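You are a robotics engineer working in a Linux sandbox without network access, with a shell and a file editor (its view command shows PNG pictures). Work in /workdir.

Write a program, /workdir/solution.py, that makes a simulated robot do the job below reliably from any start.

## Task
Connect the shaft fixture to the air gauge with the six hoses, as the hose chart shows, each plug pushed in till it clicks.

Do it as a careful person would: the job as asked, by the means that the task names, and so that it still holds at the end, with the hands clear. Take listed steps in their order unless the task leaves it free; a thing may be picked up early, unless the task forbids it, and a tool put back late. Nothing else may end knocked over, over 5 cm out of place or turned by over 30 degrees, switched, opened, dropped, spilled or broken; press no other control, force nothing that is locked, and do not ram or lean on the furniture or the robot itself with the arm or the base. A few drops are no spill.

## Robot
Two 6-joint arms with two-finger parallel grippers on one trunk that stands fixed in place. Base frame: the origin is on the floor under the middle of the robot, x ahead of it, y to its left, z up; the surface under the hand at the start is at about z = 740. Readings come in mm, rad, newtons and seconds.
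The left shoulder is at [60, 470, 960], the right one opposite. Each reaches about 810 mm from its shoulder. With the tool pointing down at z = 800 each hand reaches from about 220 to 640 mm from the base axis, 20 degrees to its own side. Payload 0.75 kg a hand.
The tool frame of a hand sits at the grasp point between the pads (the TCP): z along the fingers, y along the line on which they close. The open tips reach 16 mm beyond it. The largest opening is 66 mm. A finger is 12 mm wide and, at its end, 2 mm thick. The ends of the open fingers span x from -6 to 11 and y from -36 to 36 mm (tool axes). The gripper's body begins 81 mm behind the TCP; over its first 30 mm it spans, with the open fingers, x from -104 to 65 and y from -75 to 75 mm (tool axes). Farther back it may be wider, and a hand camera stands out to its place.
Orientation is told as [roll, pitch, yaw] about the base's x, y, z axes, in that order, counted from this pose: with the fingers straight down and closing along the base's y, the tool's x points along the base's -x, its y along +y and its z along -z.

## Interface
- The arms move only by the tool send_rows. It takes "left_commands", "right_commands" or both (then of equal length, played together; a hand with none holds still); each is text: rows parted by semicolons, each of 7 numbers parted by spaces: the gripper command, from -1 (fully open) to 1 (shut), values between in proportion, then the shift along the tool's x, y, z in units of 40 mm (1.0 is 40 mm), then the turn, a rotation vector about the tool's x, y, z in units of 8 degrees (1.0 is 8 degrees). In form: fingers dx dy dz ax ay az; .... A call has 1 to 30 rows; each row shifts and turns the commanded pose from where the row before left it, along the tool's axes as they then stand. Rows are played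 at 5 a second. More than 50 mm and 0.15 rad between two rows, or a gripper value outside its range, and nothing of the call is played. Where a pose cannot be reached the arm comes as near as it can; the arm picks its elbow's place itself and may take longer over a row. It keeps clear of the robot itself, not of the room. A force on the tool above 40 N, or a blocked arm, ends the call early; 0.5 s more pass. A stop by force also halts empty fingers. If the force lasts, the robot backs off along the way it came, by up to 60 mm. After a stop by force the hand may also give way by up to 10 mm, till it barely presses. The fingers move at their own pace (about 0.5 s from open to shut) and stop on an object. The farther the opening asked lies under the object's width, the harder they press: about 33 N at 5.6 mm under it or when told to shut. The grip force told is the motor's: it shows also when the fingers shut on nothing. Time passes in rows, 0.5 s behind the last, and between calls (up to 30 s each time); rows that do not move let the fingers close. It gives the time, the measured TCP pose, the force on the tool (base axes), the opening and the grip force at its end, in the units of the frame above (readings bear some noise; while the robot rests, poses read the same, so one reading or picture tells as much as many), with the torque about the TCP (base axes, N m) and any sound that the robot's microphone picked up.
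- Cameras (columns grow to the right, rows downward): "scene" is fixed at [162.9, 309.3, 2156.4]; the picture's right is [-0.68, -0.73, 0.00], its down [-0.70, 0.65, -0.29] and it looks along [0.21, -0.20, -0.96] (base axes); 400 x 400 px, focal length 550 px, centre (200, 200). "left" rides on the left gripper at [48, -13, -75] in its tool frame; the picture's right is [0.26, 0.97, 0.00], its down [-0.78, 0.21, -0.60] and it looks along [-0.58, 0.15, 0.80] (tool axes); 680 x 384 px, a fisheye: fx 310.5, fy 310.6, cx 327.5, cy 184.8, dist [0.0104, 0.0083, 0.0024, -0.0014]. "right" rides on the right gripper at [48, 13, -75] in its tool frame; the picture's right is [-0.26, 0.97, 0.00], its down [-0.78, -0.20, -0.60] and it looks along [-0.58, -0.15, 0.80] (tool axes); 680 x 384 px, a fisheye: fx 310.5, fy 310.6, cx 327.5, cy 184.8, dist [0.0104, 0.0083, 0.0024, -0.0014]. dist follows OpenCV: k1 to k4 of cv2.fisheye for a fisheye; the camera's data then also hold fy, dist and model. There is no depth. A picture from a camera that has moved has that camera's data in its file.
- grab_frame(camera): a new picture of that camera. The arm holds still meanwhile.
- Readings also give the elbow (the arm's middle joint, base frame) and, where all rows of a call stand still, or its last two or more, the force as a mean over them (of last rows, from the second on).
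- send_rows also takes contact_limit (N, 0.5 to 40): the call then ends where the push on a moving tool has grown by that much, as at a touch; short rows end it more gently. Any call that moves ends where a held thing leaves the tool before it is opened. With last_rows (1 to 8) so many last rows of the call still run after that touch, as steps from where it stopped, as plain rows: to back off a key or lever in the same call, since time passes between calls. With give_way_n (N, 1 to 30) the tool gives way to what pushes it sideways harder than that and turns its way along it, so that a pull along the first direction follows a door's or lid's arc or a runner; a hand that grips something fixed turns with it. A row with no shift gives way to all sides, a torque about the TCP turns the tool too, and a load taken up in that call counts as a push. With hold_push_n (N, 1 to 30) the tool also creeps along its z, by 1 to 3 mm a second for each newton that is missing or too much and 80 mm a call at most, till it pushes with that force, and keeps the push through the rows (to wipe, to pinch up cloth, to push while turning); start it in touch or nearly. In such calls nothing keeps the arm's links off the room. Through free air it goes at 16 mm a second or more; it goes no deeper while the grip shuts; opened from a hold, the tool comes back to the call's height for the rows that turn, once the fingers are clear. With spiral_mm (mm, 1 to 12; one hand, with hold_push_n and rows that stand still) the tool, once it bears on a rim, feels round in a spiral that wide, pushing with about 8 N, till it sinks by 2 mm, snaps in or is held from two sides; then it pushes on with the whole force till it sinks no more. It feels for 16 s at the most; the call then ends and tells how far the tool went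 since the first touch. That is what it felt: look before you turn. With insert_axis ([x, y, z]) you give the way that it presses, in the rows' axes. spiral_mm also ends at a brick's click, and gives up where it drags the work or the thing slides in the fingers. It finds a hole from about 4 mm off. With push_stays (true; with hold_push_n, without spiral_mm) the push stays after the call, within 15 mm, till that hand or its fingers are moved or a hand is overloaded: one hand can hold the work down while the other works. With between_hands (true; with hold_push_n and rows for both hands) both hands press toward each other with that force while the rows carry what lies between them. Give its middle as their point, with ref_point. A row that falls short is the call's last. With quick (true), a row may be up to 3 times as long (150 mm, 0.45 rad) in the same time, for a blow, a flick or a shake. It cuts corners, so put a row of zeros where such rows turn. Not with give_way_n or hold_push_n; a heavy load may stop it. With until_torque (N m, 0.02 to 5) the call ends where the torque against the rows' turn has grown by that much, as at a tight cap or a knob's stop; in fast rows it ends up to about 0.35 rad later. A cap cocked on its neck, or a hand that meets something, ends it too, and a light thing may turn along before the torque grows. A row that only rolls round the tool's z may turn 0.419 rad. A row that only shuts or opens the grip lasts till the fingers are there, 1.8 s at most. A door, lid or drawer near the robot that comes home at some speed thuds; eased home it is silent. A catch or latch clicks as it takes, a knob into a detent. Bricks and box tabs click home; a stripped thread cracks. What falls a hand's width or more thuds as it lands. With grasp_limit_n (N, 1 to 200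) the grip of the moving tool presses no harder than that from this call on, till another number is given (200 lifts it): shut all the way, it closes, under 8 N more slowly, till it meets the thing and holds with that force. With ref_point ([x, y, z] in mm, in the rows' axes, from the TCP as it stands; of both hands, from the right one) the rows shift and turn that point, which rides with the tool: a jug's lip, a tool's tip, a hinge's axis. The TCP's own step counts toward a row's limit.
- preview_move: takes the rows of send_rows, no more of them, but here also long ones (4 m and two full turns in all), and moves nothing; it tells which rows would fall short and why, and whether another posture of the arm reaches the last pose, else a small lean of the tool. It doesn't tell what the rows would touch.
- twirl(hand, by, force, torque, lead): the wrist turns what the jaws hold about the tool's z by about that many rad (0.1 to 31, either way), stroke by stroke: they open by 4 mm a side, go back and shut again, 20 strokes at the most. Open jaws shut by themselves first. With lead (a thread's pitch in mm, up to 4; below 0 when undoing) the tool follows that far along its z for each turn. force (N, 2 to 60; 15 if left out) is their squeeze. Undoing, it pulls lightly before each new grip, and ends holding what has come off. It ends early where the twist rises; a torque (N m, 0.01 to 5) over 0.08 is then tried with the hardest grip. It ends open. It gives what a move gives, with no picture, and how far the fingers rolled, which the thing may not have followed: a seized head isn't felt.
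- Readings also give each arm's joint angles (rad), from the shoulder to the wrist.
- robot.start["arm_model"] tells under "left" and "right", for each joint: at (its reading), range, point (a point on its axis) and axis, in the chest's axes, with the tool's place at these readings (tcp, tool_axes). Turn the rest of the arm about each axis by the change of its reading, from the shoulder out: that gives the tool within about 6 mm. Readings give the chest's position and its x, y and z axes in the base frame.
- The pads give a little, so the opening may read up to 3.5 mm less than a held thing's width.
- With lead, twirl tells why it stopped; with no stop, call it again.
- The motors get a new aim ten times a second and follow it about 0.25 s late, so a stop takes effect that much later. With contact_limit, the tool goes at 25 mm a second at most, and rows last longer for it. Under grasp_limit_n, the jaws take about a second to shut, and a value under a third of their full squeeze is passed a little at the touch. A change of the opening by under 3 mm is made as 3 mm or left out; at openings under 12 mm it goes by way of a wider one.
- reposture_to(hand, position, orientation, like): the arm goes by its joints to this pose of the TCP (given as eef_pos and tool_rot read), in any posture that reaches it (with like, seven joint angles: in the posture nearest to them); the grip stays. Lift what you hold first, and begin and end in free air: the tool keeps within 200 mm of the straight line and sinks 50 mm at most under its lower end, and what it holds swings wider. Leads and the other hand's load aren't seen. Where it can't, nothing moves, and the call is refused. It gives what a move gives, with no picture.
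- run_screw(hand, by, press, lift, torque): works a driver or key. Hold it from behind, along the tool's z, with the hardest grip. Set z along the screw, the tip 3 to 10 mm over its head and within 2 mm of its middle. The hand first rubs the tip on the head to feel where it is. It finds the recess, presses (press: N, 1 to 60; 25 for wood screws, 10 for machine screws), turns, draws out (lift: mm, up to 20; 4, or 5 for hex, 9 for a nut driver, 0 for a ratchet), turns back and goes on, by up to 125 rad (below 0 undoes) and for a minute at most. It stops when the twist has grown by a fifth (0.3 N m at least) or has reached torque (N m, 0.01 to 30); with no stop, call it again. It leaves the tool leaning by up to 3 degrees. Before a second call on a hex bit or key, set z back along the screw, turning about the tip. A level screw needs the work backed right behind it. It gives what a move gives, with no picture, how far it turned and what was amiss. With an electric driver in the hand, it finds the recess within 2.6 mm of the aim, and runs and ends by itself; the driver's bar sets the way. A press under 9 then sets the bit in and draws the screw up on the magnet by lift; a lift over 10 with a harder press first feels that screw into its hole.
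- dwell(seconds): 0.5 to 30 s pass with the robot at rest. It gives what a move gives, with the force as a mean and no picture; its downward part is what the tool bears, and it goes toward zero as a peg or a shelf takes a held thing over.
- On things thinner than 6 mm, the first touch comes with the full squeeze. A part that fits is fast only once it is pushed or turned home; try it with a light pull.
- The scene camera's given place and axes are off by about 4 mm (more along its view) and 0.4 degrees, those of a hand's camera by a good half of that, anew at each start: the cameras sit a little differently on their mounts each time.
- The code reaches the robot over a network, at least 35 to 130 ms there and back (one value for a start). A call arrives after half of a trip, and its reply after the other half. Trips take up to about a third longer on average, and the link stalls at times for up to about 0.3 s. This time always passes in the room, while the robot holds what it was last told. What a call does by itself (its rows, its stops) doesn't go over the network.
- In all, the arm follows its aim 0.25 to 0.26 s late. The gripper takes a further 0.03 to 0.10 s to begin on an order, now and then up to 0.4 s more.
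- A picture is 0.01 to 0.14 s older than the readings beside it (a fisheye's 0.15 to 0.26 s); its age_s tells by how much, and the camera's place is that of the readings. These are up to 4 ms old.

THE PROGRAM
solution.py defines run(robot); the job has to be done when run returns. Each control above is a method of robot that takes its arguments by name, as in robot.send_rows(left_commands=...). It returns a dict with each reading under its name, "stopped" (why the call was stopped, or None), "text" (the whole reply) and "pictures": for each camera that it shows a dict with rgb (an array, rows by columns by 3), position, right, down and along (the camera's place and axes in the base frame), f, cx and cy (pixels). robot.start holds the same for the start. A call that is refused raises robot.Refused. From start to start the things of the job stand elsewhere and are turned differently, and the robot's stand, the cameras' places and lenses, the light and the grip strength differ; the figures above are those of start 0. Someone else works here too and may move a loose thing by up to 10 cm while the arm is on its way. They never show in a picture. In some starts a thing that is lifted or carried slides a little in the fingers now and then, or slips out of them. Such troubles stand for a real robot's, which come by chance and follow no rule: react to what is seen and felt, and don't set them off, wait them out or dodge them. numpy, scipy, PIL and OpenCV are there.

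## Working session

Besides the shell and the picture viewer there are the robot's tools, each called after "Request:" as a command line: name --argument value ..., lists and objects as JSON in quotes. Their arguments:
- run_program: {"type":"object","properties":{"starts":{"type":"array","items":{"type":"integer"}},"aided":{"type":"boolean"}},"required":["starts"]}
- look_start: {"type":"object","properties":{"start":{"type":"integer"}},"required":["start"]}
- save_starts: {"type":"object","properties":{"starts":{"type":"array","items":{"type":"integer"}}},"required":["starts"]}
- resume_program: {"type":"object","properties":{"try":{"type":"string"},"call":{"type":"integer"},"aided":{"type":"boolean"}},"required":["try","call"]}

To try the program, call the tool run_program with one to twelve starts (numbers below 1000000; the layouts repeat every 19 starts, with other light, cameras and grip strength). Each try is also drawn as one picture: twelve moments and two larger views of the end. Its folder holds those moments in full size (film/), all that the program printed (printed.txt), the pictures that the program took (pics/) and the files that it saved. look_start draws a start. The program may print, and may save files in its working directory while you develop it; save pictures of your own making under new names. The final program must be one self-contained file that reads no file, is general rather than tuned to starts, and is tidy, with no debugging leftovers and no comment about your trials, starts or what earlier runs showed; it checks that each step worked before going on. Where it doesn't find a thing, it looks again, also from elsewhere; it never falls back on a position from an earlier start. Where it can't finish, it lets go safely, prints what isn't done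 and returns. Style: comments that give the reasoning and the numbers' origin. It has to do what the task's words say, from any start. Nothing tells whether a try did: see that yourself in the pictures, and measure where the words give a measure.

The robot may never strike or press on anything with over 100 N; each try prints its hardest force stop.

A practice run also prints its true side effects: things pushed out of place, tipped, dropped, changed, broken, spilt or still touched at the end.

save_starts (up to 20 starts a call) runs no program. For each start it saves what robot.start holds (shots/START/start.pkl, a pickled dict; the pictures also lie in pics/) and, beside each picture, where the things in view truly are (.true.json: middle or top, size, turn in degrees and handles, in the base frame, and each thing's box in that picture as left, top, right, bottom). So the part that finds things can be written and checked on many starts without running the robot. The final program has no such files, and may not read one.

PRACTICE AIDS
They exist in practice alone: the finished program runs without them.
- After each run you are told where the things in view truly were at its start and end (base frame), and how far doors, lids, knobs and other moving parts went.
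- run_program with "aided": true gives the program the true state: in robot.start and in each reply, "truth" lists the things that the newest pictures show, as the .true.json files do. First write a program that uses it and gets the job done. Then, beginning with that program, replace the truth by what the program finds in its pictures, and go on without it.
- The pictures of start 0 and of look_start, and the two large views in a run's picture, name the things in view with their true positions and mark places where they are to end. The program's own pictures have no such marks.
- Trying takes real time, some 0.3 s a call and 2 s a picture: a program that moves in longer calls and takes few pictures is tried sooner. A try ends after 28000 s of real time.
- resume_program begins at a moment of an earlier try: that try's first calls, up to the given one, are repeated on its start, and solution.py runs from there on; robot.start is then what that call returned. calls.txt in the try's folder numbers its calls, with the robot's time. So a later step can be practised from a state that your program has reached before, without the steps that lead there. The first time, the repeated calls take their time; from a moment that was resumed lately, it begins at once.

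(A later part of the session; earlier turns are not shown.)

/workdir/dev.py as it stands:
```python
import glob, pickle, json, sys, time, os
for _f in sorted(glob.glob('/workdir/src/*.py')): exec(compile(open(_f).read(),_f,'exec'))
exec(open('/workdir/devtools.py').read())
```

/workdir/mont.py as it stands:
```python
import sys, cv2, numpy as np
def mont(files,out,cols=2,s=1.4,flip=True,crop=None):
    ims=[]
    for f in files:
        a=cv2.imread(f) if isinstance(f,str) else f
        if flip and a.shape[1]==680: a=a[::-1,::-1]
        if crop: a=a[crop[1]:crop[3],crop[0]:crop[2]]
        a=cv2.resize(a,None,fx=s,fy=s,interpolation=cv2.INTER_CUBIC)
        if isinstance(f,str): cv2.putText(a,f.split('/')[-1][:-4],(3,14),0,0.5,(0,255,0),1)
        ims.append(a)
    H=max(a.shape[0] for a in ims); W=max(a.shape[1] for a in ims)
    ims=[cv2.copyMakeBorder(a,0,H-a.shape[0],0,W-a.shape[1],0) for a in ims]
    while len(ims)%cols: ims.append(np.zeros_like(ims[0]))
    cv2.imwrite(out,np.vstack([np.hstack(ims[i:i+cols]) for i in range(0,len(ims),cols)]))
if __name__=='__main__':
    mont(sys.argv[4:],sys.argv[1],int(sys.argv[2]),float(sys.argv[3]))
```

```bash
cd /workdir && cat src/25_plugs.py src/40_grasp.py
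```

```text
# ==================================================================================================
# Finding plugs and hoses on the bench
# ==================================================================================================

COLOURS = ("red", "blue", "yellow", "green", "black", "white")


def colour_shares(tint):
    """How much (0 to 1) a tint looks like each of COLOURS. The ramps lie in the gaps between
    the clusters that these colours form against the wooden bench."""
    r, g, b = np.moveaxis(tint, -1, 0)
    light, cool = (r + g + b) / 3, b - (r + g) / 2
    red = ramp(r - g + 0.4 * np.minimum(b - g, 0), 0.15, 0.35)
    blue = ramp(b - g, 0.33, 0.5)
    green = ramp(g - r - np.maximum(b - g, 0), 0.2, 0.4)
    plain = 1 - np.maximum(np.maximum(red, blue), green)
    return np.stack([red, blue, plain * ramp(g - b, 0.12, 0.35), green,
                     plain * ramp(cool - 0.15 * light, 0.05, 0.17) * ramp(-light, 0.1, 0.35),
                     plain * ramp(cool, 0.06, 0.18) * ramp(light, -0.15, 0.1)], -1)


class Plug:
    """A plug: its middle, its axes (x toward the tip), its hose's colour, and how well the
    picture's edges and colours bore it out."""

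    def __init__(self, p, R, colour, strength=0.0, likeness=0.0):
        self.p, self.R, self.colour = p, R, colour
        self.strength, self.likeness, self.quality = strength, likeness, strength + likeness / 4
        self.fresh = True       # seen since anything was last moved

    @property
    def yaw(self):
        return np.arctan2(self.R[1, 0], self.R[0, 0])

    def overlaps(self, other):
        mine, its = (plug.p + np.outer(np.arange(-18, 19, 6), plug.R[:, 0]) for plug in (self, other))
        return np.linalg.norm(mine[:, None] - its, axis=-1).min() < 8


def plug_axes(yaw, rise=0.0, spin=0.0):
    return turn([0, 0, yaw]) @ turn([0, -rise, 0]) @ turn([spin, 0, 0])


def resting_height(rise):
    """Of a plug's middle, when it rests on its tip, its hexagon or its boot."""
    return max(r * np.cos(rise) - x * np.sin(rise) for x, r in ((25, 4), (11, 7), (-13, 7), (-25, 4)))


def lattice(xs, ys, z=0.0):
    return np.array([(x, y, z) for x in xs for y in ys], float)


def masked_median(image, valid, size):
    """Median filter that leaves out the pixels that aren't valid: these are set to black and
    white in turn, like a chess board, and so cancel."""
    board = (np.indices(valid.shape).sum(0) % 2 * 255).astype(np.uint8)
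    return cv2.medianBlur(np.where(valid[..., None], image, board[..., None]), size)


class BenchMap:
    """A view laid flat at the height of a lying plug's axis; rows run along x, columns along y.

    Each pixel's tint is its colour over that of the bare bench round it, as a logarithm: this
    takes out the light's strength and the camera's colour cast.
    """
    # Where to look on a plug and round it, in its own frame.
    HEXAGON = lattice((-10, -4, 2, 8), (-5.5, -3, 0, 3, 5.5))
    NIPPLE = lattice((14, 18, 22), (-1.5, 1.5))
    BOOT = np.r_[lattice((-15.5, -18), (-3.5, 0, 3.5)), lattice((-21, -24), (-1.5, 1.5))]
    HOSE = lattice((-30, -35, -40), (-4, -2, 0, 2, 4))
    BEYOND = lattice((32,), (-9, -6, -3, 0, 3, 6, 9))
    BESIDE = np.r_[lattice((-10, 0, 8), (-13, 13)), lattice((18, 24, -30, -36), (-8, 8))]

    def __init__(self, view, survey):
        self.view = view
        height = view.p[2] - BENCH_Z
        self.step = step = np.clip(height / 220, 0.8, 1.5)
        middle = view.p + unit(view.R[:, 2] * [1, 1, 0]) * 0.5 * height
        middle[2] = BENCH_Z + PLUG_RADIUS
        self.grid = plane_grid(middle, np.array([0, 1.0, 0]), np.array([1.0, 0, 0]), 1.5 * height, 1.3 * height, step)
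        coarse = self.grid[1::3, 1::3]
        valid = view.shows(coarse) & ~view.behind_fingers(coarse, 1.0) & (unit(view.p - coarse)[..., 2] > 0.5)
        for part in survey.obstacles():
            valid[valid] = ~part.hides(view.p, coarse[valid], 1.0)
        self.valid = cv2.resize(valid.astype(np.uint8), self.grid.shape[1::-1], interpolation=cv2.INTER_NEAREST) > 0
        bench = masked_median(view.sample(self.grid), self.valid, 2 * round(30 / step) + 1)
        tint = (view.sample(self.grid, view.log_rgb) - np.log(bench.astype(np.float32) + 15)) * self.valid[..., None]
        self.shares = colour_shares(tint)
        self.yellow = self.shares[..., COLOURS.index("yellow")].copy()
        self.thing = self.shares.max(-1)
        # A face that mirrors the lamp is as good as white.
        glare = ramp(tint.mean(-1), 0.15, 0.3) * (1 - self.shares[..., [0, 1, 3]].max(-1))
        self.brass = np.maximum(np.maximum(self.yellow, glare), self.shares[..., COLOURS.index("white")])
        # A hose may go on where the view is blocked, but not inside a block.
        self.solid = np.any([survey.body(name)[0].distance(self.grid) < 0 for name in survey.known], axis=0)
        self.shares[~self.valid] = 0.5
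        self.shares[self.solid] = 0
        self.unplugged = [list(survey.filled.values()).count(colour) < 2 for colour in COLOURS]

    def cells(self, points):
        """Row and column at which these points show."""
        eye = self.view.p
        flat = eye + (points - eye) * (self.grid[0, 0, 2] - eye[2]) / (points[..., 2:] - eye[2])
        cells = np.rint((flat - self.grid[0, 0])[..., :2] / self.step).astype(int)
        return cells[..., 0].clip(0, self.grid.shape[0] - 1), cells[..., 1].clip(0, self.grid.shape[1] - 1)

    def likeness(self, p, axis):
        """How well plugs at the places p (n, 3) with this axis match, and their colours."""
        side = unit(np.cross(p - self.view.p, axis))[:, None]
        hexagon, nipple, boot, hose, beyond, around = (
            self.cells(p[:, None] + part[:, :1] * axis + part[:, 1:2] * side)
            for part in (self.HEXAGON, self.NIPPLE, self.BOOT, self.HOSE, self.BEYOND, self.BESIDE))
        # The hose's colour has to go on behind the boot and must not go on beyond the tip.
        by_hose = self.shares[hose].reshape(len(p), 3, 5, -1).max(2).mean(1)
        by_colour = self.shares[boot].mean(1) * (0.1 + 0.9 * by_hose)
        by_colour *= (1 - 0.8 * self.shares[beyond].max(1)) * self.unplugged
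        across = self.brass[hexagon].reshape(len(p), -1, 5).mean(1)
        body = (across.mean(1) + np.minimum(across[:, 0], across[:, -1])) / 2
        body *= (0.7 + 0.3 * self.brass[nipple].mean(1))
        body *= ramp(self.yellow[hexagon].mean(1) + self.yellow[nipple].mean(1), -0.2, 0.2)
        score = np.sqrt(body * by_colour.max(1)) - 0.3 * self.thing[around].mean(1)
        seen = self.valid[hexagon].mean(1) * self.valid[boot].mean(1) * ramp(self.valid[nipple].mean(1), -1, 1)
        return score * seen, by_colour.argmax(1)

    def plugs(self):
        """The plugs that lie on the bench in this view: colours suggest them, edges bear them out.
        A plug in the open has a quality of 0.8 or more; bits of hose and shadow stay under 0.7."""
        size = (2 * round(5 / self.step) + 1,) * 2
        spots = self.grid[(cv2.blur(self.brass, size) > 0.55) & (np.indices(self.valid.shape) % 2 == 0).all(0)]
        if not len(spots):
            return []
        yaws = np.radians(np.arange(0, 360, 10))
        scores = np.array([self.likeness(spots, heading(yaw))[0] for yaw in yaws])
        tried = []
        while scores.max() > 0.38:
            way, spot = np.unravel_index(scores.argmax(), scores.shape)
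            tried.append(self.refine(spots[spot], yaws[way]))
            scores[np.ix_(np.cos(yaws - yaws[way]) > 0.5, np.linalg.norm(spots - spots[spot], axis=1) < 11)] = 0
            scores[:, np.linalg.norm(spots - spots[spot], axis=1) < 11] *= 0.8
        found = []
        for plug in sorted(tried, key=lambda plug: -plug.quality):
            if plug.quality > 0.7 and plug.likeness > 0.3 and not any(plug.overlaps(other) for other in found):
                found.append(plug)
        return found

    def strays(self, colour, known):
        """Plugs of a colour whose boots are hidden or in deep shadow: bodies of brass with a
        plug's edges that are none of the known plugs and that have such a hose near them."""
        size = (2 * round(5 / self.step) + 1,) * 2
        body = (cv2.blur(self.brass, size) > 0.7) & (cv2.blur(self.yellow, size) > 0.3)
        count, labels = cv2.connectedComponents(body.astype(np.uint8))
        found = []
        for points in (self.grid[labels == k] for k in range(1, count)):
            p, area = points.mean(0), len(points) * self.step ** 2      # a whole hexagon covers 340 square mm
            if not 40 < area < 500 or any(np.linalg.norm(plug.p - p) < 20 for plug in known + found):
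                continue
            axis = np.linalg.svd(points - p, full_matrices=False)[2][0]
            fits = [self.refine(p, np.arctan2(axis[1], axis[0]) + flip + twist)
                    for flip in (0, np.pi) for twist in (0, 0.4, -0.4)]
            fits = [plug for plug in fits if not self.solid[self.cells(plug.p - 35 * plug.R[:, 0])]]
            plug = max(fits, key=lambda plug: plug.quality, default=None)
            if plug and plug.strength > 0.62 and (plug.colour == colour or plug.likeness < 0.25):
                found.append(Plug(plug.p, plug.R, colour, plug.strength))
        return [plug for plug in found if len(self.follow_hose(plug)) >= 5]

    def refine(self, p, yaw):
        """Fit a plug's edges near a place. Most plugs lie flat; one whose hose rests on another
        hose stands on its nose."""
        def fit(rise, height, spread):
            def pose_of(x):
                return x[:3] + resting_height(x[4]) * UP, plug_axes(*x[3:])
            ray = p - self.view.p
            middle = p + ray * (BENCH_Z + resting_height(rise) + height - p[2]) / ray[2]
            x, strength = fit_edges(self.view, lambda p, R: plug_edges(self.view, p, R), pose_of,
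                                    [*middle[:2], BENCH_Z + height, yaw, rise, 0], spread)
            middle, R = pose_of(x)
            score, colour = self.likeness(middle[None], R[:, 0])
            return Plug(middle, R, COLOURS[colour[0]], strength, score[0])

        flat = fit(0.0, 0.0, [2.0, 2.0, 0.3, 0.08, 0.02, 0.05])
        if flat.quality > 0.82:
            return flat
        tilted = max((fit(rise, height, [2.5, 2.5, 0.4, 0.12, 0.06, 0.25])
                      for rise, height in ((-0.15, 0), (-0.35, 0), (0, 6))), key=lambda plug: plug.quality)
        return tilted if tilted.quality > max(flat.quality + 0.05, 0.74) else flat

    def follow_hose(self, plug):
        """Stretches of a plug's hose, from its boot on and past hoses that cross it: each as the
        length up to there, a point, and the heading toward the plug. A half-hidden plug's own
        heading may be misjudged, so the hose is sought ever farther round it, till 50 mm of it show."""
        share = cv2.GaussianBlur(self.shares[..., COLOURS.index(plug.colour)] * self.valid, (0, 0), 2 / self.step)

        def follow(yaw):
            p, stretches = plug.p - 25 * heading(yaw), []
            for length in range(5, 181, 5):
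                yaw += max(np.radians(np.arange(-24, 25, 3)), key=lambda bend: share[
                    self.cells(p - np.outer([4, 8, 12, 16, 20], heading(yaw + bend)))].mean() - 0.15 * abs(bend))
                p = p - 5 * heading(yaw)
                if share[self.cells(p)] > 0.4:
                    stretches.append((length, p, yaw))
                elif length > 40 + (stretches[-1][0] if stretches else 0):
                    break
            return stretches
        twists = np.radians(sorted(range(-150, 181, 30), key=abs))
        return max((follow(plug.yaw + twist) for twist in twists), key=lambda stretches: min(len(stretches), 10))

    def shows(self, plug):
        """Uncovered, and near enough for the hexagon to be 13 pixels wide."""
        near = np.linalg.norm(self.view.p - plug.p) < 330
        return near and self.valid[self.cells(plug.p + self.HEXAGON @ plug.R.T)].all()

    def shows_plainly(self, plug):
        """From well above, and with nothing of the robot or the blocks in between."""
        outline = plug.p + lattice((-35, 0, 25), (-9, 9)) @ plug.R.T
        return unit(self.view.p - plug.p)[2] > 0.75 and self.valid[self.cells(outline)].all()

    def clutter(self, p, R, points):
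        """The share of these points of a plug's frame that isn't bare bench; hidden ones count a little."""
        cells = self.cells(p + points @ R.T)
        return np.maximum(self.thing[cells], 0.3 * ~self.valid[cells]).mean()

    def is_crowded(self, plug):
        """Whether something lies where the open fingers would land."""
        return any(self.clutter(plug.p, plug.R, lattice(range(-12, 4, 3), side * np.array([12, 14, 16]))) > 0.35
                   for side in (-1, 1))

    def spots(self, wish, heading_at, drawback=lambda p, yaw: 0):
        """Places for a plug round a wished one, with their headings: the barest first."""
        around, spots = lattice(range(-40, 36, 5), range(-25, 26, 5)), []
        for p in lattice(*[range(-100, 101, 10)] * 2) + [*wish[:2], BENCH_Z + PLUG_RADIUS]:
            yaw = heading_at(p)
            cost = 60 * self.clutter(p, plug_axes(yaw), around) + np.linalg.norm((p - wish)[:2]) / 50
            spots.append((cost + drawback(p, yaw), p, yaw))
        return [spot[1:] for spot in sorted(spots, key=lambda spot: spot[0])]
# ==================================================================================================
# Grasps
# ==================================================================================================

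CARRY_Z = SOCKET_Z + 37         # a carried plug's height: well over the plugged hoses
WIDE_OPEN = 66.0
SHUT = 2.0                      # the fingers all but touch, and do not press
PICK_OPENING = 25.0             # leaves 4 mm on each side of the hexagon's corners
GRIP_POINT = -4.5               # on the plug's axis; the fingers end 9 mm before a socket's face
HOSE_LENGTH = 450.0             # from boot to boot, measured in the pictures
PAD_X = 2.6                     # the pads' middle in the tool frame
SOCKETS = [(name, index) for name in Survey.BLOCK for index in range(6)]


def label(socket):
    return "ABCDEF"[socket[1]] if socket[0] == "fixture" else str(socket[1] + 1)


class Hold:
    """How a plug lies in the fingers: its middle and its axes in the tool frame."""

    def __init__(self, p, R):
        self.p, self.R = p, R

    @classmethod
    def between(cls, tool, plug):
        return cls((plug.p - tool[0]) @ tool[1], tool[1].T @ plug.R)

    @classmethod
    def nominal(cls, lean, point=GRIP_POINT, z=10.0):
        """The plug's axis passes the pads' middle at this z, with its own `point`."""
        R = tool_axes(np.radians(lean)).T
        return cls([PAD_X, 0, z] - point * R[:, 0], R)

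    def corners(self):
        return self.p + np.concatenate([part.corners for part in PLUG]) @ self.R.T

    def plug_pose(self, p, R):
        return p + R @ self.p, R @ self.R

    def tool_pose(self, middle, yaw, roll=0.0):
        """The tool's pose that puts the plug level at this place and heading."""
        axis = self.R[:, 0]
        side = unit(np.cross(axis, [0, 0, 1.0]))
        R = plug_axes(yaw, 0, roll) @ np.array([axis, side, np.cross(axis, side)])
        return middle - R @ self.p, R

    def fit_to_push(self):
        """Leaning enough, on the hexagon, and not at the very end of the fingers."""
        axis = self.R[:, 0]
        point = (PAD_X - self.p[0]) / axis[0]
        return 12 < np.degrees(np.arcsin(axis[2])) < 42 and -14 < point < 2 and self.p[2] + point * axis[2] < 14.5


def grasp_pose(plug, lean, roll, reverse=False):
    """Fingers round the hexagon, as deep as the bench allows."""
    R = plug_axes(plug.yaw + np.pi * reverse, np.arcsin(plug.R[2, 0]) * (1 - 2 * reverse)) @ tool_axes(lean, 0, roll)
    p = plug.p + GRIP_POINT * plug.R[:, 0] - R @ [PAD_X, 0, 6]
    lowest = (p + gripper_points(PICK_OPENING) @ R.T)[:, 2].min()
    return p + R[:, 2] * min(0, lowest - BENCH_Z) / -R[2, 2], R


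def backed_off(pose, distance):
    return pose[0] - distance * pose[1][:, 2], pose[1]


def clearance(pose, opening, obstacles, load=()):
    points = pose[0] + np.r_[gripper_points(opening), np.reshape(load, (-1, 3))] @ pose[1].T
    return min((part.distance(points).min() for part in obstacles), default=np.inf)


def socket_roll(arm, socket, hold):
    """The least roll with which the arm can push. Toward its own side, a roll leaves it more
    length to spare at the far sockets; the other way, it keeps the wrist bent at the near ones."""
    survey = arm.rig.survey
    inward = survey.block(socket[0])[1]
    for roll, slack in ((0, 45), (5, 42), (-5, 45), (10, 38), (-10, 45), (15, 34), (-15, 45), (20, 22)):
        roll = -arm.side * np.radians(roll)
        poses = [hold.tool_pose(survey.socket(*socket) - gap * inward, np.arctan2(inward[1], inward[0]), roll)
                 for gap in (PLUG_SHOULDER, 70)]
        if all(arm.reaches(*pose, slack) for pose in poses):
            return roll
    return None


def arms_for(arms, socket):
    """The arms that can push a plug into this socket, the one that does it more easily first."""
    rolls = {arm: socket_roll(arm, socket, Hold.nominal(25)) for arm in arms if socket[0] in arm.blocks}
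    return sorted((arm for arm in rolls if rolls[arm] is not None), key=lambda arm: (abs(rolls[arm]), arm.side))


def grasps(arm, plug, leans, reverse=False, slack=10):
    """The grasps that the arm reaches without touching anything, the plainest first. The
    fingers come down shut, and have to be able to leave open."""
    obstacles = arm.rig.survey.obstacles()
    options = [(lean, roll) for lean in leans for roll in (0, -5, 5, -10, 10)]
    for lean, roll in sorted(options, key=lambda o: abs(o[0] - leans[0]) + 1.5 * abs(o[1])):
        pose = grasp_pose(plug, np.radians(lean), np.radians(roll), reverse)
        way = [(backed_off(pose, distance), PICK_OPENING) for distance in (0, 35, 70)]
        shut = [(backed_off(pose, distance), SHUT) for distance in (22, 45)]
        if all(arm.reaches(*p, slack) for p, _ in way) and arm.turns_back(*pose) \
                and all(clearance(p, opening, obstacles) > 3 for p, opening in way + shut):
            yield pose


def grasp_for_socket(arm, plug, socket, slack=10):
    """A lean of 15 degrees or more keeps the flaring fingers off the socket's face."""
    for pose in grasps(arm, plug, (25, 28, 22, 32, 19, 16), slack=slack):
        if socket_roll(arm, socket, Hold.between(pose, plug)) is not None:
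            return pose
    return None


def any_grasp(arm, plug, slack=10):
    """For shifting a plug on the bench, the fingers may also stand upright or face its tail."""
    for reverse in (False, True):
        for pose in grasps(arm, plug, (22, 28, 35, 15, 8, 0, -8), reverse, slack):
            return pose
    return None


def measure_hold(arm, view, hold):
    """The plug lies flat between the pads; it may have slid, tipped and rolled onto its flats.
    Gives the hold and the strength of the edges that bear it out."""
    def pose_of(x):
        R = hold.R @ plug_axes(x[3], x[4], x[5])
        return view.tool_p + view.tool_R @ (hold.p + hold.R @ x[:3]), view.tool_R @ R

    def fit(along=0.0, up=0.0, rise=0.0):
        spin = np.radians(30) if arm.reading("width") < 13.4 else 0.0
        return fit_edges(view, lambda p, R: plug_edges(view, p, R), pose_of,
                         [along, 0, up, 0, rise, spin], [2.0, 0.4, 1.2, 0.006, 0.025, 0.12])

    x, strength = fit()
    if strength < 0.66:
        others = [fit(along, up, rise) for along in (-5, 0, 5) for up in (0, -3) for rise in (-0.12, 0, 0.12)]
        trace("wide", arm, strength=strength, x=x[:3], angles=np.degrees(x[3:]))
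        x, strength = max([(x, strength + 0.02), *others], key=lambda other: other[1])
    trace("hold", arm, x=x[:3], angles=np.degrees(x[3:]), strength=strength)
    view.hold = pose_of(x)
    return Hold(hold.p + hold.R @ x[:3], hold.R @ plug_axes(x[3], x[4])), strength


def boot_colour(view, p, R):
    """The colour of a held plug's boot. In the hand's shadow it is darker by 0.45 (as a
    logarithm) than it would be on the bench."""
    toward = unit(np.cross(R[:, 0], np.cross(view.p - p, R[:, 0])))
    side = np.cross(R[:, 0], toward)
    boot = np.array([p + x * R[:, 0] + 5.8 * (np.cos(a) * toward + np.sin(a) * side)
                     for x in (-15, -18, -21) for a in np.linspace(-0.7, 0.7, 5)])
    bench = lattice(range(-110, 10, 6), range(-120, 121, 6)) + [*view.tool_p[:2], BENCH_Z]
    bench = bench[view.shows(bench) & ~view.behind_fingers(bench, 2)]
    boot, bench = (np.median(view.sample(points[None], view.log_rgb)[0], axis=0) for points in (boot, bench))
    return COLOURS[np.argmax(colour_shares(boot - bench + 0.45))]
```

```bash
cd /workdir && cat res.py flow.py show.py summ.py; cat head.txt; ls runs | tail -30
```

```text
import sys
run,call,body=sys.argv[1],sys.argv[2],(sys.argv[3] if len(sys.argv)>3 else "job.work()")
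open('/workdir/solution.py','w').write(f'''import sys; sys.path.insert(0,'/workdir')
from dev import *
import dev; dev.print=log
def run(robot):
    robot=Rec(robot); job=restore(robot,'{run}',{call}); rig=job.rig; rig.readings=robot.start
    job.__dict__.setdefault('doubts',[])
    try:
        {body}
    except Exception: log(traceback.format_exc())
    finally: robot.save(rig); print(len(rig.survey.filled),len(job.clicked))
''')
import sys; sys.path.insert(0,'/workdir')
import dev
def run(robot):
    robot=dev.Rec(robot); jobs=[]; init=dev.Job.__init__; dev.print=dev.log
    def hook(s,r): init(s,r); jobs.append(s)
    dev.Job.__init__=hook
    try: dev.run(robot)
    except Exception: robot.f.write(dev.traceback.format_exc()); print('CRASH')
    finally: robot.save(jobs[0].rig); print(len(jobs[0].survey.filled),len(jobs[0].clicked))
from dev import *
from mont import mont
def show(run,calls=None,last=6,cols=3,s=0.93,crop=None):
    S,V,D=load(run); ims=[]
    for c in calls or sorted(V)[-last:]:
        c=min(V,key=lambda k:abs(k-c)); v=V[c]; sets=[]
        if hasattr(v,'hold'): p,R=v.hold; sets.append((p+plug_edges(v,p,R)@R.T,(255,0,255)))
        a=draw(v,sets or [(None,None)],crop or (0,0,680,384),s,0.8); cv2.putText(a,str(c),(3,16),0,.6,(0,255,0),2); ims.append(a)
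    mont(ims,'v/a.png',cols,1,flip=False)
if __name__=='__main__':
    show(sys.argv[1],[int(a) for a in sys.argv[2:]] or None)
import sys,re,glob
for d in sorted(glob.glob(f'/workdir/runs/{sys.argv[1]}*')):
    print(d.split('/')[-1]); line=''
    for l in open(d+'/out.txt'):
        m=re.match(r'\[(\d+)\] (\S+)(.*)',l)
        if not m: print('   ',l.rstrip()[:200]); continue
        c,k,r=m.groups()
        if k=='=====': print(line); line=f' [{c}]{r}:'
        elif k.upper().startswith(('SETBACK','GIVING','NOT')) and k!='note': line+=' !'+r[:70]
        elif k=='shut': line+=' '+r[1]+'G'+re.search(r'w=(\S+)',r)[1]
        elif k=='put': line+=' put'
        elif k=='poked': line+=' p'
        elif k=='push' and 'snap' in r: line+=' snap@'+re.search(r'F=(\d+)',r)[1]+' d='+re.search(r'tip=\[\s*(\S+)',r)[1]
        elif k in('done','NOCLICK'): line+=' '+k
        elif k in ('note',): line+=' {'+r.strip()[:90]+'}'
    print(line)
"""Connect the shaft fixture to the air gauge with the six hoses, as the hose chart shows.

1. Each arm finds the rows of sockets with its hand camera and looks at them from several sides.
   The readings are some degrees off, while a socket's chamfer forgives less than 2 mm; so these
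   views also calibrate the arm.
2. The left camera reads the chart: a letter and a number for each colour.
3. Hose by hose, each plug is found on the bench, gripped by its hexagon, measured in the fingers,
   lined up with its socket and pushed till it clicks. A plug that the arm for its socket can't
   reach is first laid where it can; one that is covered is drawn out by its hose.
4. Each plug has to have clicked and to be seen in its socket, right away and again at the end.

A step that doesn't work raises a Setback: the hand lays down what it holds, gets clear, and the
job goes on with a new look.

Lengths are in mm, forces in N and angles in rad unless said otherwise. A pose is a pair of a
position and a matrix with the axes as columns, in the base frame. The sizes of the things were
measured in the hand cameras' pictures; their places are all found anew.
"""
030_start54
030_start56
030_start57
030_start58
030_start60
030_start63
030_start64
030_start66
030_start67
030_start68
030_start69
030_start71
031_start67
033_start67
034_start67
035_start105
035_start107
035_start109
035_start124
035_start143
035_start73
035_start75
035_start76
035_start79
035_start86
035_start88
035_start90
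036_start90
037_start90
038_start90
```

```bash
cd /workdir && cat devtools.py; cat src/45_insert.py; cat t_seat67.py | head -40
```

```text
import glob, pickle, json, sys, time, os, traceback
np.set_printoptions(precision=2,suppress=True,linewidth=200)
REC=None
def log(*a):
    if REC: REC.log(*a)
    else: print(*a)
def _strip(r):
    r=dict(r)
    if r.get('pictures'): r['pictures']={c:{k:v for k,v in d.items() if k!='rgb'} for c,d in r['pictures'].items()}
    return r
def _png(rgb): return cv2.imencode('.png',np.asarray(rgb)[...,:3],[cv2.IMWRITE_PNG_COMPRESSION,1])[1]
def rundir(run): return glob.glob(f'/workdir/runs/{run}*')[0]
class Rec:
    """Wraps the robot, records every call; can first replay an earlier try's replies."""
    def __init__(s,robot,replay=None,upto=10**9,out='out.txt'):
        global REC; REC=s
        s.r=robot; s.calls=[]; s.f=open(out,'w',buffering=1); s.views=[]; s.old=[]; s.files={}
        s.Refused=robot.Refused if robot else RuntimeError
        if replay:
            D=record(replay); s.old=D['calls'][:upto]; s.start=D['start']; s.files=D['files']
        else: s.start=robot.start
    def __getattr__(s,n):
        def f(**k):
            i=len(s.calls)
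            if i<len(s.old):
                n0,k0,r=s.old[i]
                if n0!=n: raise SystemExit(f'replay differs at {i+1}: {n0} {n}')
                if k0!=k and not getattr(s,'warned',0) is True: s.warned=True; s.log('REPLAY ARGS DIFFER')
                s.calls.append((n0,k0,r)); r=_strip(r)
                if n=='grab_frame': r['pictures'][k['camera']]['rgb']=cv2.imread(s.files[i])[...,::-1].copy()
                return r
            if s.r is None: raise SystemExit('end of replay')
            r=getattr(s.r,n)(**k); s.calls.append((n,k,_strip(r))); return r
        return f
    def log(s,*a): s.f.write(' '.join(map(str,(f'[{len(s.calls)}]',*a)))+'\n')
    def save(s,rig=None):
        pickle.dump({'start':s.start,'calls':s.calls,'files':{i:f for i,f in s.files.items() if i<len(s.old)},'views':[(i,{k:x for k,x in v.__dict__.items() if k not in('rgb','log_rgb')}) for i,v in s.views],'x':rig and rig.survey.x},open('rec.pkl','wb'))
def record(run):
    d=rundir(run); D=pickle.load(open(d+'/rec.pkl','rb'))
    new=[i for i,c in enumerate(D['calls']) if c[0]=='grab_frame' and i not in D['files']]
    F=sorted(glob.glob(d+'/pics/*.png'),key=lambda f:int(os.path.basename(f).split('_')[0])); F=F[len(F)-len(new):]
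    D['files'].update(zip(new,F)); return D
_look=Arm.look
def look(arm,*a):
    v=_look(arm,*a)
    if REC:
        if REC.views:
            i,old=REC.views[-1]; light=HandView.__new__(HandView); light.__dict__=old.__getstate__(); REC.views[-1]=(i,light)
        REC.views.append((len(REC.calls)-1,v))
    return v
Arm.look=look
def load(run):
    D=record(run); V={}
    S=Survey({h:Chain(D['start']['arm_model'][h],np.round(D['start']['chest position'])) for h in HANDS}); S.x=D['x']; S.known={'fixture','gauge'}
    for i,d in D['views']:
        v=HandView.__new__(HandView); v.__dict__=dict(d); v.rgb=cv2.imread(D['files'][i])[...,::-1].copy(); v.call=i+1; V[i+1]=v
    return S,V,D
def status(arm):
    p,R=arm.pose(); r=arm.rig.readings
    return f"{arm.hand[0]} t={r['clock']} p={p.round(1)} rpy={np.degrees(Rotation.from_matrix(R@TOOL_DOWN).as_euler('xyz')).round(1)} F={arm.reading('force')} w={arm.reading('width')} {r['stopped'] or ''} {r.get('heard') or ''}"
def draw(view,sets,box=None,s=4,gamma=0.7):
    """sets: list of (pieces in world, colour)."""
    a=(255*(view.rgb/255.)**gamma).astype(np.uint8)[...,::-1]
    if box is None:
        c=view.project(sets[0][0].reshape(-1,3)); c=(c.max(0)+c.min(0))/2; box=(int(c[0]-55),int(c[1]-70),110,140)
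    M=np.array([[s,0,-box[0]*s],[0,s,-box[1]*s]],float); a=cv2.warpAffine(a,M,(int(box[2]*s),int(box[3]*s)),flags=cv2.INTER_CUBIC)
    for P,col in sets:
        if col is None: continue
        for u in (view.project(P)-box[:2])*s: cv2.line(a,tuple((u[0]*16).astype(int).tolist()),tuple((u[1]*16).astype(int).tolist()),col,1,cv2.LINE_AA,4)
    return np.ascontiguousarray(a[::-1,::-1])
def trace(tag,arm,**k):
    r=arm.rig.readings; p,R=arm.pose()
    log(tag,arm.hand[0],f"t={r['clock']:.0f}",' '.join(f'{a}={np.round(b,2 if a in("q","strength") else 1) if not isinstance(b,str) else b}' for a,b in k.items()),f"F={arm.reading('force')} w={arm.reading('width')}",r.get('heard') or '')
def checkpoint(job,name=None):
    if REC is None or REC.r is None and name is None: return
    job.origin=None
    robot=job.rig.robot; job.rig.robot=None; rd=job.rig.readings; job.rig.readings=_strip(rd)
    try: pickle.dump(job,open(name or f'ck{len(REC.calls)}.pkl','wb'))
    finally: job.rig.robot=robot; job.rig.readings=rd
def restore(robot,run,call):
    job=pickle.load(open(f'{rundir(run)}/ck{call}.pkl','rb')); job.rig.robot=robot; return job
HandView.__getstate__=lambda v:{k:x for k,x in v.__dict__.items() if k not in('rgb','log_rgb')}

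def _ray_of(self,pixels):
    xy=(np.asarray(pixels,float)-self.centre)/self.focal; r=np.linalg.norm(xy,axis=-1,keepdims=True)+1e-9; angle=np.arctan(r) if self.dist is None else r
    if self.dist is not None:
        for _ in range(6): angle=r/self._stretch(angle)
    return np.concatenate([xy/r*np.sin(angle),np.cos(angle)],axis=-1)
Camera.rays=lambda s,p:_ray_of(s,p)@s.R.T
# ==================================================================================================
# Getting a plug into its socket
# ==================================================================================================

class Insertion:
    """A held plug on its way into a socket. Places are those of the plug's tip, told from the
    socket's mouth as (depth, left, up)."""
    STANDOFF = -26.0
    SEATED = PLUG_TIP - PLUG_SHOULDER
    # A call ends as blocked where the waist trails by 0.13 rad.
    WAIST_TORQUE = 1000 * 0.108 * Arm.STIFFNESS[0]

    def __init__(self, arm, hold, socket):
        self.arm, self.hold, self.socket, self.survey = arm, hold, socket, arm.rig.survey
        self.roll = socket_roll(arm, socket, hold) or 0.0
        self.offset = np.zeros(2)
        self.lift = 0.0

    def frame(self):
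        inward = self.survey.block(self.socket[0])[1]
        return self.survey.socket(*self.socket), np.array([inward, np.cross(UP, inward), UP])

    def pose(self, depth, aside=0.0):
        mouth, axes = self.frame()
        middle = mouth + np.r_[depth - PLUG_TIP, self.offset + [aside, 0]] @ axes
        return self.hold.tool_pose(middle, np.arctan2(axes[0, 1], axes[0, 0]), self.roll)

    def standoff(self):
        """A little toward the camera's side, from where the plug doesn't hide its socket."""
        return self.pose(self.STANDOFF, 5 * np.sign(self.arm.mount[0][1]))

    def tip(self):
        (mouth, axes), (p, R) = self.frame(), self.hold.plug_pose(*self.arm.pose())
        return axes @ (p + PLUG_TIP * R[:, 0] - mouth)

    def inspect(self):
        """From the standoff the camera has both the plug and its socket in view. Gives the
        plug's colour."""
        view = self.arm.look()
        self.survey.observe(view, self.socket[0], 3)
        self.hold, strength = measure_hold(self.arm, view, self.hold)
        trace("inspect", self.arm, tip=self.tip())
        if strength < 0.55 or not self.hold.fit_to_push():
            raise Setback("the plug sits badly in the fingers")
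        return boot_colour(view, *self.hold.plug_pose(view.tool_p, view.tool_R))

    def line_up(self):
        """Creep up to 3 mm before the mouth; where that ends too far aside, take a new run-up."""
        for attempt in range(4):
            self.arm.creep(self.pose(-20), free=not attempt)
            for depth in (-15, -9, -3):
                self.arm.creep(self.pose(depth))
            trace("lined", self.arm, tip=self.tip(), off=self.offset)
            if np.linalg.norm(self.tip()[1:] - self.offset) < 1.3:
                break
        return self.tip()[1:]

    def probe(self):
        """Tells whether the nipple goes in. In the bore it sinks by 4 mm or more under 7 N, and
        on to about 9 mm under 13 N; on the rim only the pads give, by a millimetre or so. The
        second test holds even where the plug's place in the fingers was misjudged."""
        self.arm.creep(self.pose(2.5), rows=3, free=False)
        trace("poked", self.arm, tip=self.tip())
        self.lift = 0.0
        self.press(4)
        first = self.tip()[0]
        for force, least in ((7, 2.8), (10, 4.0), (13, 5.5)):
            self.press(force)
            if self.tip()[0] < least:
                return False
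        return self.tip()[0] > min(first + 2.2, 9.0)

    def enter(self):
        """Get the nipple into the bore, whose chamfer catches it within about 1.8 mm. Each miss
        rules out a patch of the face; the next try aims at the likeliest place that is left."""
        places = lattice(*[np.arange(-5, 5.1, 0.5)] * 2)[:, :2]
        nearness = np.exp(-((places[:, None] - places) ** 2).sum(-1) / (2 * 1.3 ** 2))
        belief = nearness[len(places) // 2].copy()
        for _ in range(6):
            self.offset = places[np.argmax(nearness @ belief)]
            tried = self.line_up()
            if self.probe():
                return
            belief *= 0.1 + ramp(np.linalg.norm(places - tried, axis=1), 1.2, 2.4)
            self.withdraw()
            self.inspect()
        raise Setback(f"the plug does not enter socket {label(self.socket)}")

    def withdraw(self):
        self.arm.move(self.pose(-8), self.standoff(), step=8, rest=3, free=False)

    def press(self, force, shake=True):
        """Push along the socket's axis; tells whether the arm could have pushed harder.

        Where the push asks too much of the soft waist, it turns toward the line from the
        shoulder, and the bore takes the sideways part. A pushed plug tends to ride up (by about
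        a ninth of the force) and to buckle in the fingers, so its height is steered back."""
        mouth, axes = self.frame()
        levers = np.cross(mouth - self.arm.chain.shoulder, axes)[:, 2]
        torque = levers[0] * force
        side = (np.clip(torque, -self.WAIST_TORQUE, self.WAIST_TORQUE) - torque) / levers[1]
        depth, _, height = self.tip()
        height = np.clip(height - self.offset[1], -2.5, 2.5) * (force > 7)
        self.lift = np.clip(self.lift - 0.15 * height, -2, 2) * (force > 7)
        lift = self.lift - 0.11 * force - 0.6 * height
        self.arm.press(self.pose(depth + np.sign(force)), mouth, [force, side, lift] @ axes, shake)
        trace("push", self.arm, F=force, side=side, lift=lift, tip=self.tip())
        return np.hypot(force, side) < 32

    def push_home(self, forces, slide):
        """Push ever harder, until the click, until the plug has slid so far in the fingers or
        until the robot's limit of 40 N comes near; then ease off."""
        clicks = self.arm.rig.clicks
        for force in forces:
            if not self.press(force) or self.arm.rig.clicks > clicks or self.tip()[0] > self.SEATED + slide:
                break
        self.press(0, shake=False)


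def plug_depth(view, survey, socket):
    """How deep a plug is in its socket, and the strength of the edges that bear this out."""
    mouth, inward = survey.socket(*socket), survey.block(socket[0])[1]

    def pose_of(x):
        R = plug_axes(np.arctan2(inward[1], inward[0]))
        return mouth + R @ [x[0] - PLUG_TIP, x[1], x[2]], R @ plug_axes(0, 0, x[3])

    def outside(p, R):
        pieces = plug_edges(view, p, R)
        return pieces[pieces[..., 0].mean(1) < PLUG_SHOULDER - 0.1]

    fits = [fit_edges(view, outside, pose_of, [depth, 0, 0, spin], [2.0, 0.7, 0.3, 0.15])
            for depth in (13, 8, 3) for spin in (0, np.radians(30))]
    x, strength = max(fits, key=lambda fit: fit[1])
    return x[0], strength
import sys; sys.path.insert(0,'/workdir')
from dev import *
def run(robot):
    robot=Rec(robot)
    job=pickle.load(open('/workdir/job67.pkl','rb')); rig=job.rig; rig.robot=robot; rig.readings=robot.start
    arm=job.active=rig.arms['right']; arm.opening=66.0
    for s,c in (((('gauge',0)),'blue'),(('gauge',1),'red'),(('gauge',4),'white'),(('gauge',5),'black')): job.survey.filled[s]=c
    arm.set_aim(arm.q)
    job.attempt(job.secure,('gauge',1)); print(job.clicked)
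```

```bash
cd /workdir && sed -i '1s/^import copy/import contextlib\nimport copy/' src/10_base.py && head -5 src/10_base.py && python summ.py 035_start88 | cut -c1-900 && ls runs/035_start88 | tr '\n' ' ' && grep -n "scan" runs/035_start88/out.txt | sed -n '1,400p' | awk 'NR>=18 && NR<=70' | cut -c1-200
```

```text
import contextlib
import copy
import functools
import itertools

035_start88
 {calibrated left fixture 6 0.7} {calibrated right gauge 6 0.2} {calibrated right fixture 2 0.3} {chart [0, 1, 2, 3, 4, 5] [1, 0, 3, 2, 5, 4] 1.02 0.75 5} {chart [0, 1, 2, 3, 4, 5] [1, 0, 3, 2, 5, 4] 2.03 1.98 5} {order ['blu', 'red', 'whi', 'yel', 'bla', 'gre'] 4.5}
 [68] blue: {B [425, -116] 6} rG14.6 put
 [87] blue: {B [388, 23] 46} lG14.6 p snap@25 d=17.8 done
 [118] blue: {1 [429, -156] -52} rG14.6 p snap@27 d=15.8 done {order ['red', 'whi', 'yel', 'bla', 'gre'] 1.8}
 [153] red: {A [466, 101] -30} lG14.6 p snap@23 d=14.5 done
 [186] red: {2 [441, 50] -19} lG12.9 put
 [208] red: {2 [497, -1] -16} lG14.6 put
 [226] red: {2 [440, -37] -31} rG14.6 p snap@27 d=15.4 done {order ['whi', 'yel', 'bla', 'gre'] 1.6}
 [259] white: {F [392, -164] -86} rG14.6 p snap@25 d=14.6 done
 [292] white: {5 [354, -158] -69} rG14.6 p snap@23 d=14.1 done {order ['bla', 'yel', 'gre'] 0.8}
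 [324] black: {E [480, -112] -17} rG14.6 p p NOCLICK snap@27 d=19.1 done
 [441] black: ! no black plug is in sight.
 [492] black: ! no black plug is in sight.
 [544] black: ! no black plug is in sight.
 [596] black: ! no black plug is in sight.
 [648] black: ! no black plug is in sight.
 [700] black: ! no black plug is in sight.
 [752] black: ! no black plug is in sight.
 [804] black: ! no black plug is in sight.
 [856] black: ! no black plug is in sight.
 [908] black: ! no black plug is in sight.
 [960] black: ! no black plug is in sight.
 [1012] black: ! no black plug is in sight.
 [1064] black: ! no black plug is in sight. {order ['yel', 'gre'] 0.1}
 [1116] yellow: {4 [535, 229] 2} lG14.6 put
 [1136] yellow: {C [533, 285] 42} lG14.6 p snap@25 d=13.8 done
 [1169] yellow: {4 [406, -74] -53} rG14.6 p snap@25 d=19. done {order ['gre'] 0}
 [1212] green: {3 [576, -395] -30} rG14.3 p snap@27 d=16.2 done
 [1245] green: {D [509, -423] -31} rG14.6 p snap@27 d=15.3 done
 [1283] check: {order ['bla'] 0}
 [1307] black: {6 [425, -11] 66} ! the black plug is not where it was.
 [1335] black: {6 [375, -84] -133} ! the black plug is not where it was.
 [1359] black: {6 [515, -241] 125} ! the black hose is out of reach.
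 [1377] black: {6 [515, -64] -38} {tug [442, -3] -32} rG0.0 ! the fingers did not close on the black hose.
 [1393] black: {6 [375, -96] -129} ! the black plug is not where it was.
 [1421] black: {6 [420, -6] 31} {tug [374, -34] 4} rG6.4 ! stopped in row 9 (right hand): the force on the tool passed its limit
 [1446] black: {6 [401, -34] -126} ! the black plug is not where it was.
 [1464] black: {6 [402, -33] -144} ! the black plug is not where it was.
 [1482] black: {6 [404, -29] -140} {tug [464, -44] 154} rG0.0 ! the fingers did not close on the black hose.
 [1516] black: {6 [393, -33] -119} ! the black plug is not where it was.
 [1540] black: {6 [393, -33] -117} ! the black plug is not where it was.
 [1564] black: {6 [371, -108] 119} {tug [350, -63] -49} rG3.9 ! stopped in row 9 (right hand): the arm was blocked; the commanded pos
 [1594] black: {6 [520, -73] -46} {tug [479, -37] -25} rG7.3 ! stopped in row 6 (right hand): the held thing left the tool; the comm
 [1616] black: {6 [522, -80] -40} {tug [438, -13] -19} rG3.6
 [1636] check: {order ['bla'] 0}
 [1660] black: {6 [529, -92] -33} {tug [482, -62] -33} rG3.6
 [1684] black: {6 [502, -124] -55} ! something is in the fingers' way.
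 [1704] black: {6 [502, -124] -55} ! something is in the fingers' way.
 [1720] black: {6 [504, -124] -56} {tug [490, -103] -53} ! something is in the fingers' way.
 [1731] black: {6 [504, -124] -55} ! something is in the fingers' way.
 [1747] black: {6 [504, -125] -55} rG14.3 ! the plug sits badly in the fingers. put
 [1773] black: {6 [516, -116] 22} {tug [429, -122] -92} ! something is in the fingers' way.
 [1790] black: {6 [532, -104] 30} {tug [471, -138] 30} ! something is in the fingers' way.
 [1801] black: {6 [541, -100] 31} {tug [477, -139] 34} ! something is in the fingers' way.
 [1812] black: {6 [529, -104] 29} {tug [472, -137] 38} ! something is in the fingers' way.
 [1826] black: {6 [526, -109] 29} {tug [476, -132] 20} ! something is in the fingers' way.
 [1837] black: {6 [526, -109] 33} {tug [477, -134] 27} ! something is in the fingers' way.
 [1850] black: {6 [532, -106] 31} {tug [482, -130] 19} ! something is in the fingers' way.
 [1861] black: {6 [546, -99] 24} {tug [477, -129] 27} ! something is in the fingers' way.
 [1872] check: ! done: no plug has clicked into socket 6
calls.txt ck1012.pkl ck1064.pkl ck1116.pkl ck1136.pkl ck1169.pkl ck118.pkl ck1212.pkl ck1245.pkl ck1283.pkl ck1307.pkl ck1335.pkl ck1359.pkl ck1377.pkl ck1393.pkl ck1421.pkl ck1446.pkl ck1464.pkl ck1482.pkl ck1516.pkl ck153.pkl ck1540.pkl ck1564.pkl ck1594.pkl ck1616.pkl ck1636.pkl ck1660.pkl ck1684.pkl ck1704.pkl ck1720.pkl ck1731.pkl ck1747.pkl ck1773.pkl ck1790.pkl ck1801.pkl ck1812.pkl ck1826.pkl ck1837.pkl ck1850.pkl ck186.pkl ck1861.pkl ck1872.pkl ck208.pkl ck226.pkl ck259.pkl ck292.pkl ck324.pkl ck441.pkl ck492.pkl ck544.pkl ck596.pkl ck648.pkl ck68.pkl ck700.pkl ck752.pkl ck804.pkl ck856.pkl ck87.pkl ck908.pkl ck960.pkl film film.png out.txt pics printed.txt rec.pkl solution.py 120:[208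] scan [('red', 497, -1, -16, 0.93), ('bla', 477, -110, -41, 0.92)]
123:[210] scan [('whi', 393, -160, -87, 0.94), ('red', 498, -1, -17, 0.93)]
124:[212] scan [('bla', 477, -110, -42, 0.96), ('red', 497, -1, -15, 0.91)]
130:[226] scan [('whi', 392, -162, -86, 0.87), ('red', 440, -37, -31, 0.86)]
133:[229] scan [('red', 439, -36, -28, 0.91), ('whi', 355, -159, -79, 0.86), ('bla', 478, -110, -38, 0.84), ('yel', 511, -65, 136, 0.81), ('whi', 392, -160, -88, 0.76)]
158:[261] scan [('whi', 354, -161, -81, 0.96), ('whi', 392, -164, -86, 0.87), ('gre', 577, -395, -28, 0.86)]
160:[263] scan [('whi', 355, -160, -79, 0.98), ('whi', 393, -164, -87, 0.93)]
182:[294] scan [('whi', 354, -158, -69, 0.89), ('yel', 489, -103, 145, 0.76), ('bla', 483, -110, -39, 0.66)]
184:[296] scan [('whi', 354, -157, -69, 0.96), ('bla', 490, -103, 143, 0.67)]
206:[326] scan [('bla', 480, -113, -11, 0.88), ('yel', 533, 229, 2, 0.88), ('yel', 529, 278, 4, 0.79), ('yel', 532, 286, 10, 0.76)]
207:[328] scan [('bla', 480, -112, -14, 0.87)]
208:[330] scan [('bla', 479, -112, -13, 0.89)]
209:[332] scan [('bla', 480, -113, -16, 0.89), ('yel', 515, 231, -85, 0.76)]
210:[334] scan [('bla', 484, -115, -12, 0.76)]
211:[336] scan [('yel', 513, -58, 150, 0.82), ('bla', 481, -113, -15, 0.79)]
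212:[339] scan [('bla', 480, -113, -14, 0.84), ('yel', 534, 230, -1, 0.83)]
213:[342] scan [('gre', 577, -395, -28, 0.92), ('bla', 480, -112, -17, 0.73)]
214:[345] scan [('yel', 536, 231, -1, 0.93), ('yel', 532, 287, 0, 0.88)]
215:[348] scan [('gre', 551, -445, -28, 0.89), ('gre', 577, -395, -27, 0.86)]
216:[350] scan []
217:[352] scan []
218:[355] scan [('yel', 533, 285, 1, 0.97), ('yel', 535, 229, 3, 0.95)]
219:[357] scan [('yel', 534, 286, 3, 0.96), ('yel', 536, 230, 2, 0.93)]
220:[360] scan [('gre', 551, -444, -27, 0.94), ('gre', 577, -394, -31, 0.94)]
221:[363] scan [('yel', 535, 231, -1, 0.96), ('yel', 533, 287, -1, 0.95)]
222:[366] scan [('gre', 551, -445, -30, 0.91), ('gre', 578, -395, -29, 0.88)]
223:[368] scan [('gre', 576, -395, -29, 0.96), ('gre', 550, -444, -28, 0.96)]
224:[371] scan [('yel', 537, 231, 0, 0.94), ('yel', 534, 287, -1, 0.87)]
225:[373] scan []
226:[375] scan [('yel', 535, 286, 0, 0.81)]
228:[378] scan [('bla', 479, -112, -13, 0.87)]
229:[380] scan [('bla', 479, -112, -13, 0.88)]
269:[443] scan []
270:[445] scan [('yel', 534, 230, -1, 0.84), ('yel', 533, 286, 3, 0.79)]
271:[447] scan []
272:[449] scan [('yel', 516, 233, -99, 0.71)]
273:[451] scan []
274:[454] scan [('yel', 535, 230, 0, 0.92)]
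275:[457] scan []
276:[460] scan [('yel', 536, 230, 1, 0.94), ('yel', 532, 287, 2, 0.87)]
277:[462] scan []
278:[465] scan [('gre', 577, -395, -28, 0.95)]
279:[467] scan [('gre', 577, -395, -27, 0.85), ('gre', 553, -446, -33, 0.79)]
280:[470] scan [('yel', 533, 286, 0, 0.96), ('yel', 536, 230, 3, 0.95)]
281:[473] scan []
282:[476] scan [('yel', 534, 230, 2, 0.96), ('yel', 533, 286, 3, 0.95)]
283:[478] scan [('yel', 535, 230, -1, 0.95), ('yel', 534, 287, 0, 0.92)]
284:[480] scan [('yel', 536, 231, -1, 0.94), ('yel', 536, 287, 1, 0.87)]
285:[483] scan [('gre', 551, -444, -26, 0.96), ('gre', 576, -394, -30, 0.93)]
286:[485] scan [('gre', 550, -444, -30, 0.91), ('gre', 576, -395, -30, 0.87)]
287:[487] scan [('gre', 551, -444, -27, 0.94), ('gre', 577, -394, -26, 0.92)]
288:[490] scan []
289:[492] scan []
```

```bash
cd /workdir && python show.py 035_start88 212 229 336 443 445 447 && cat > v/_n.txt <<EOF
x
EOF
```

```text
(no output)
```

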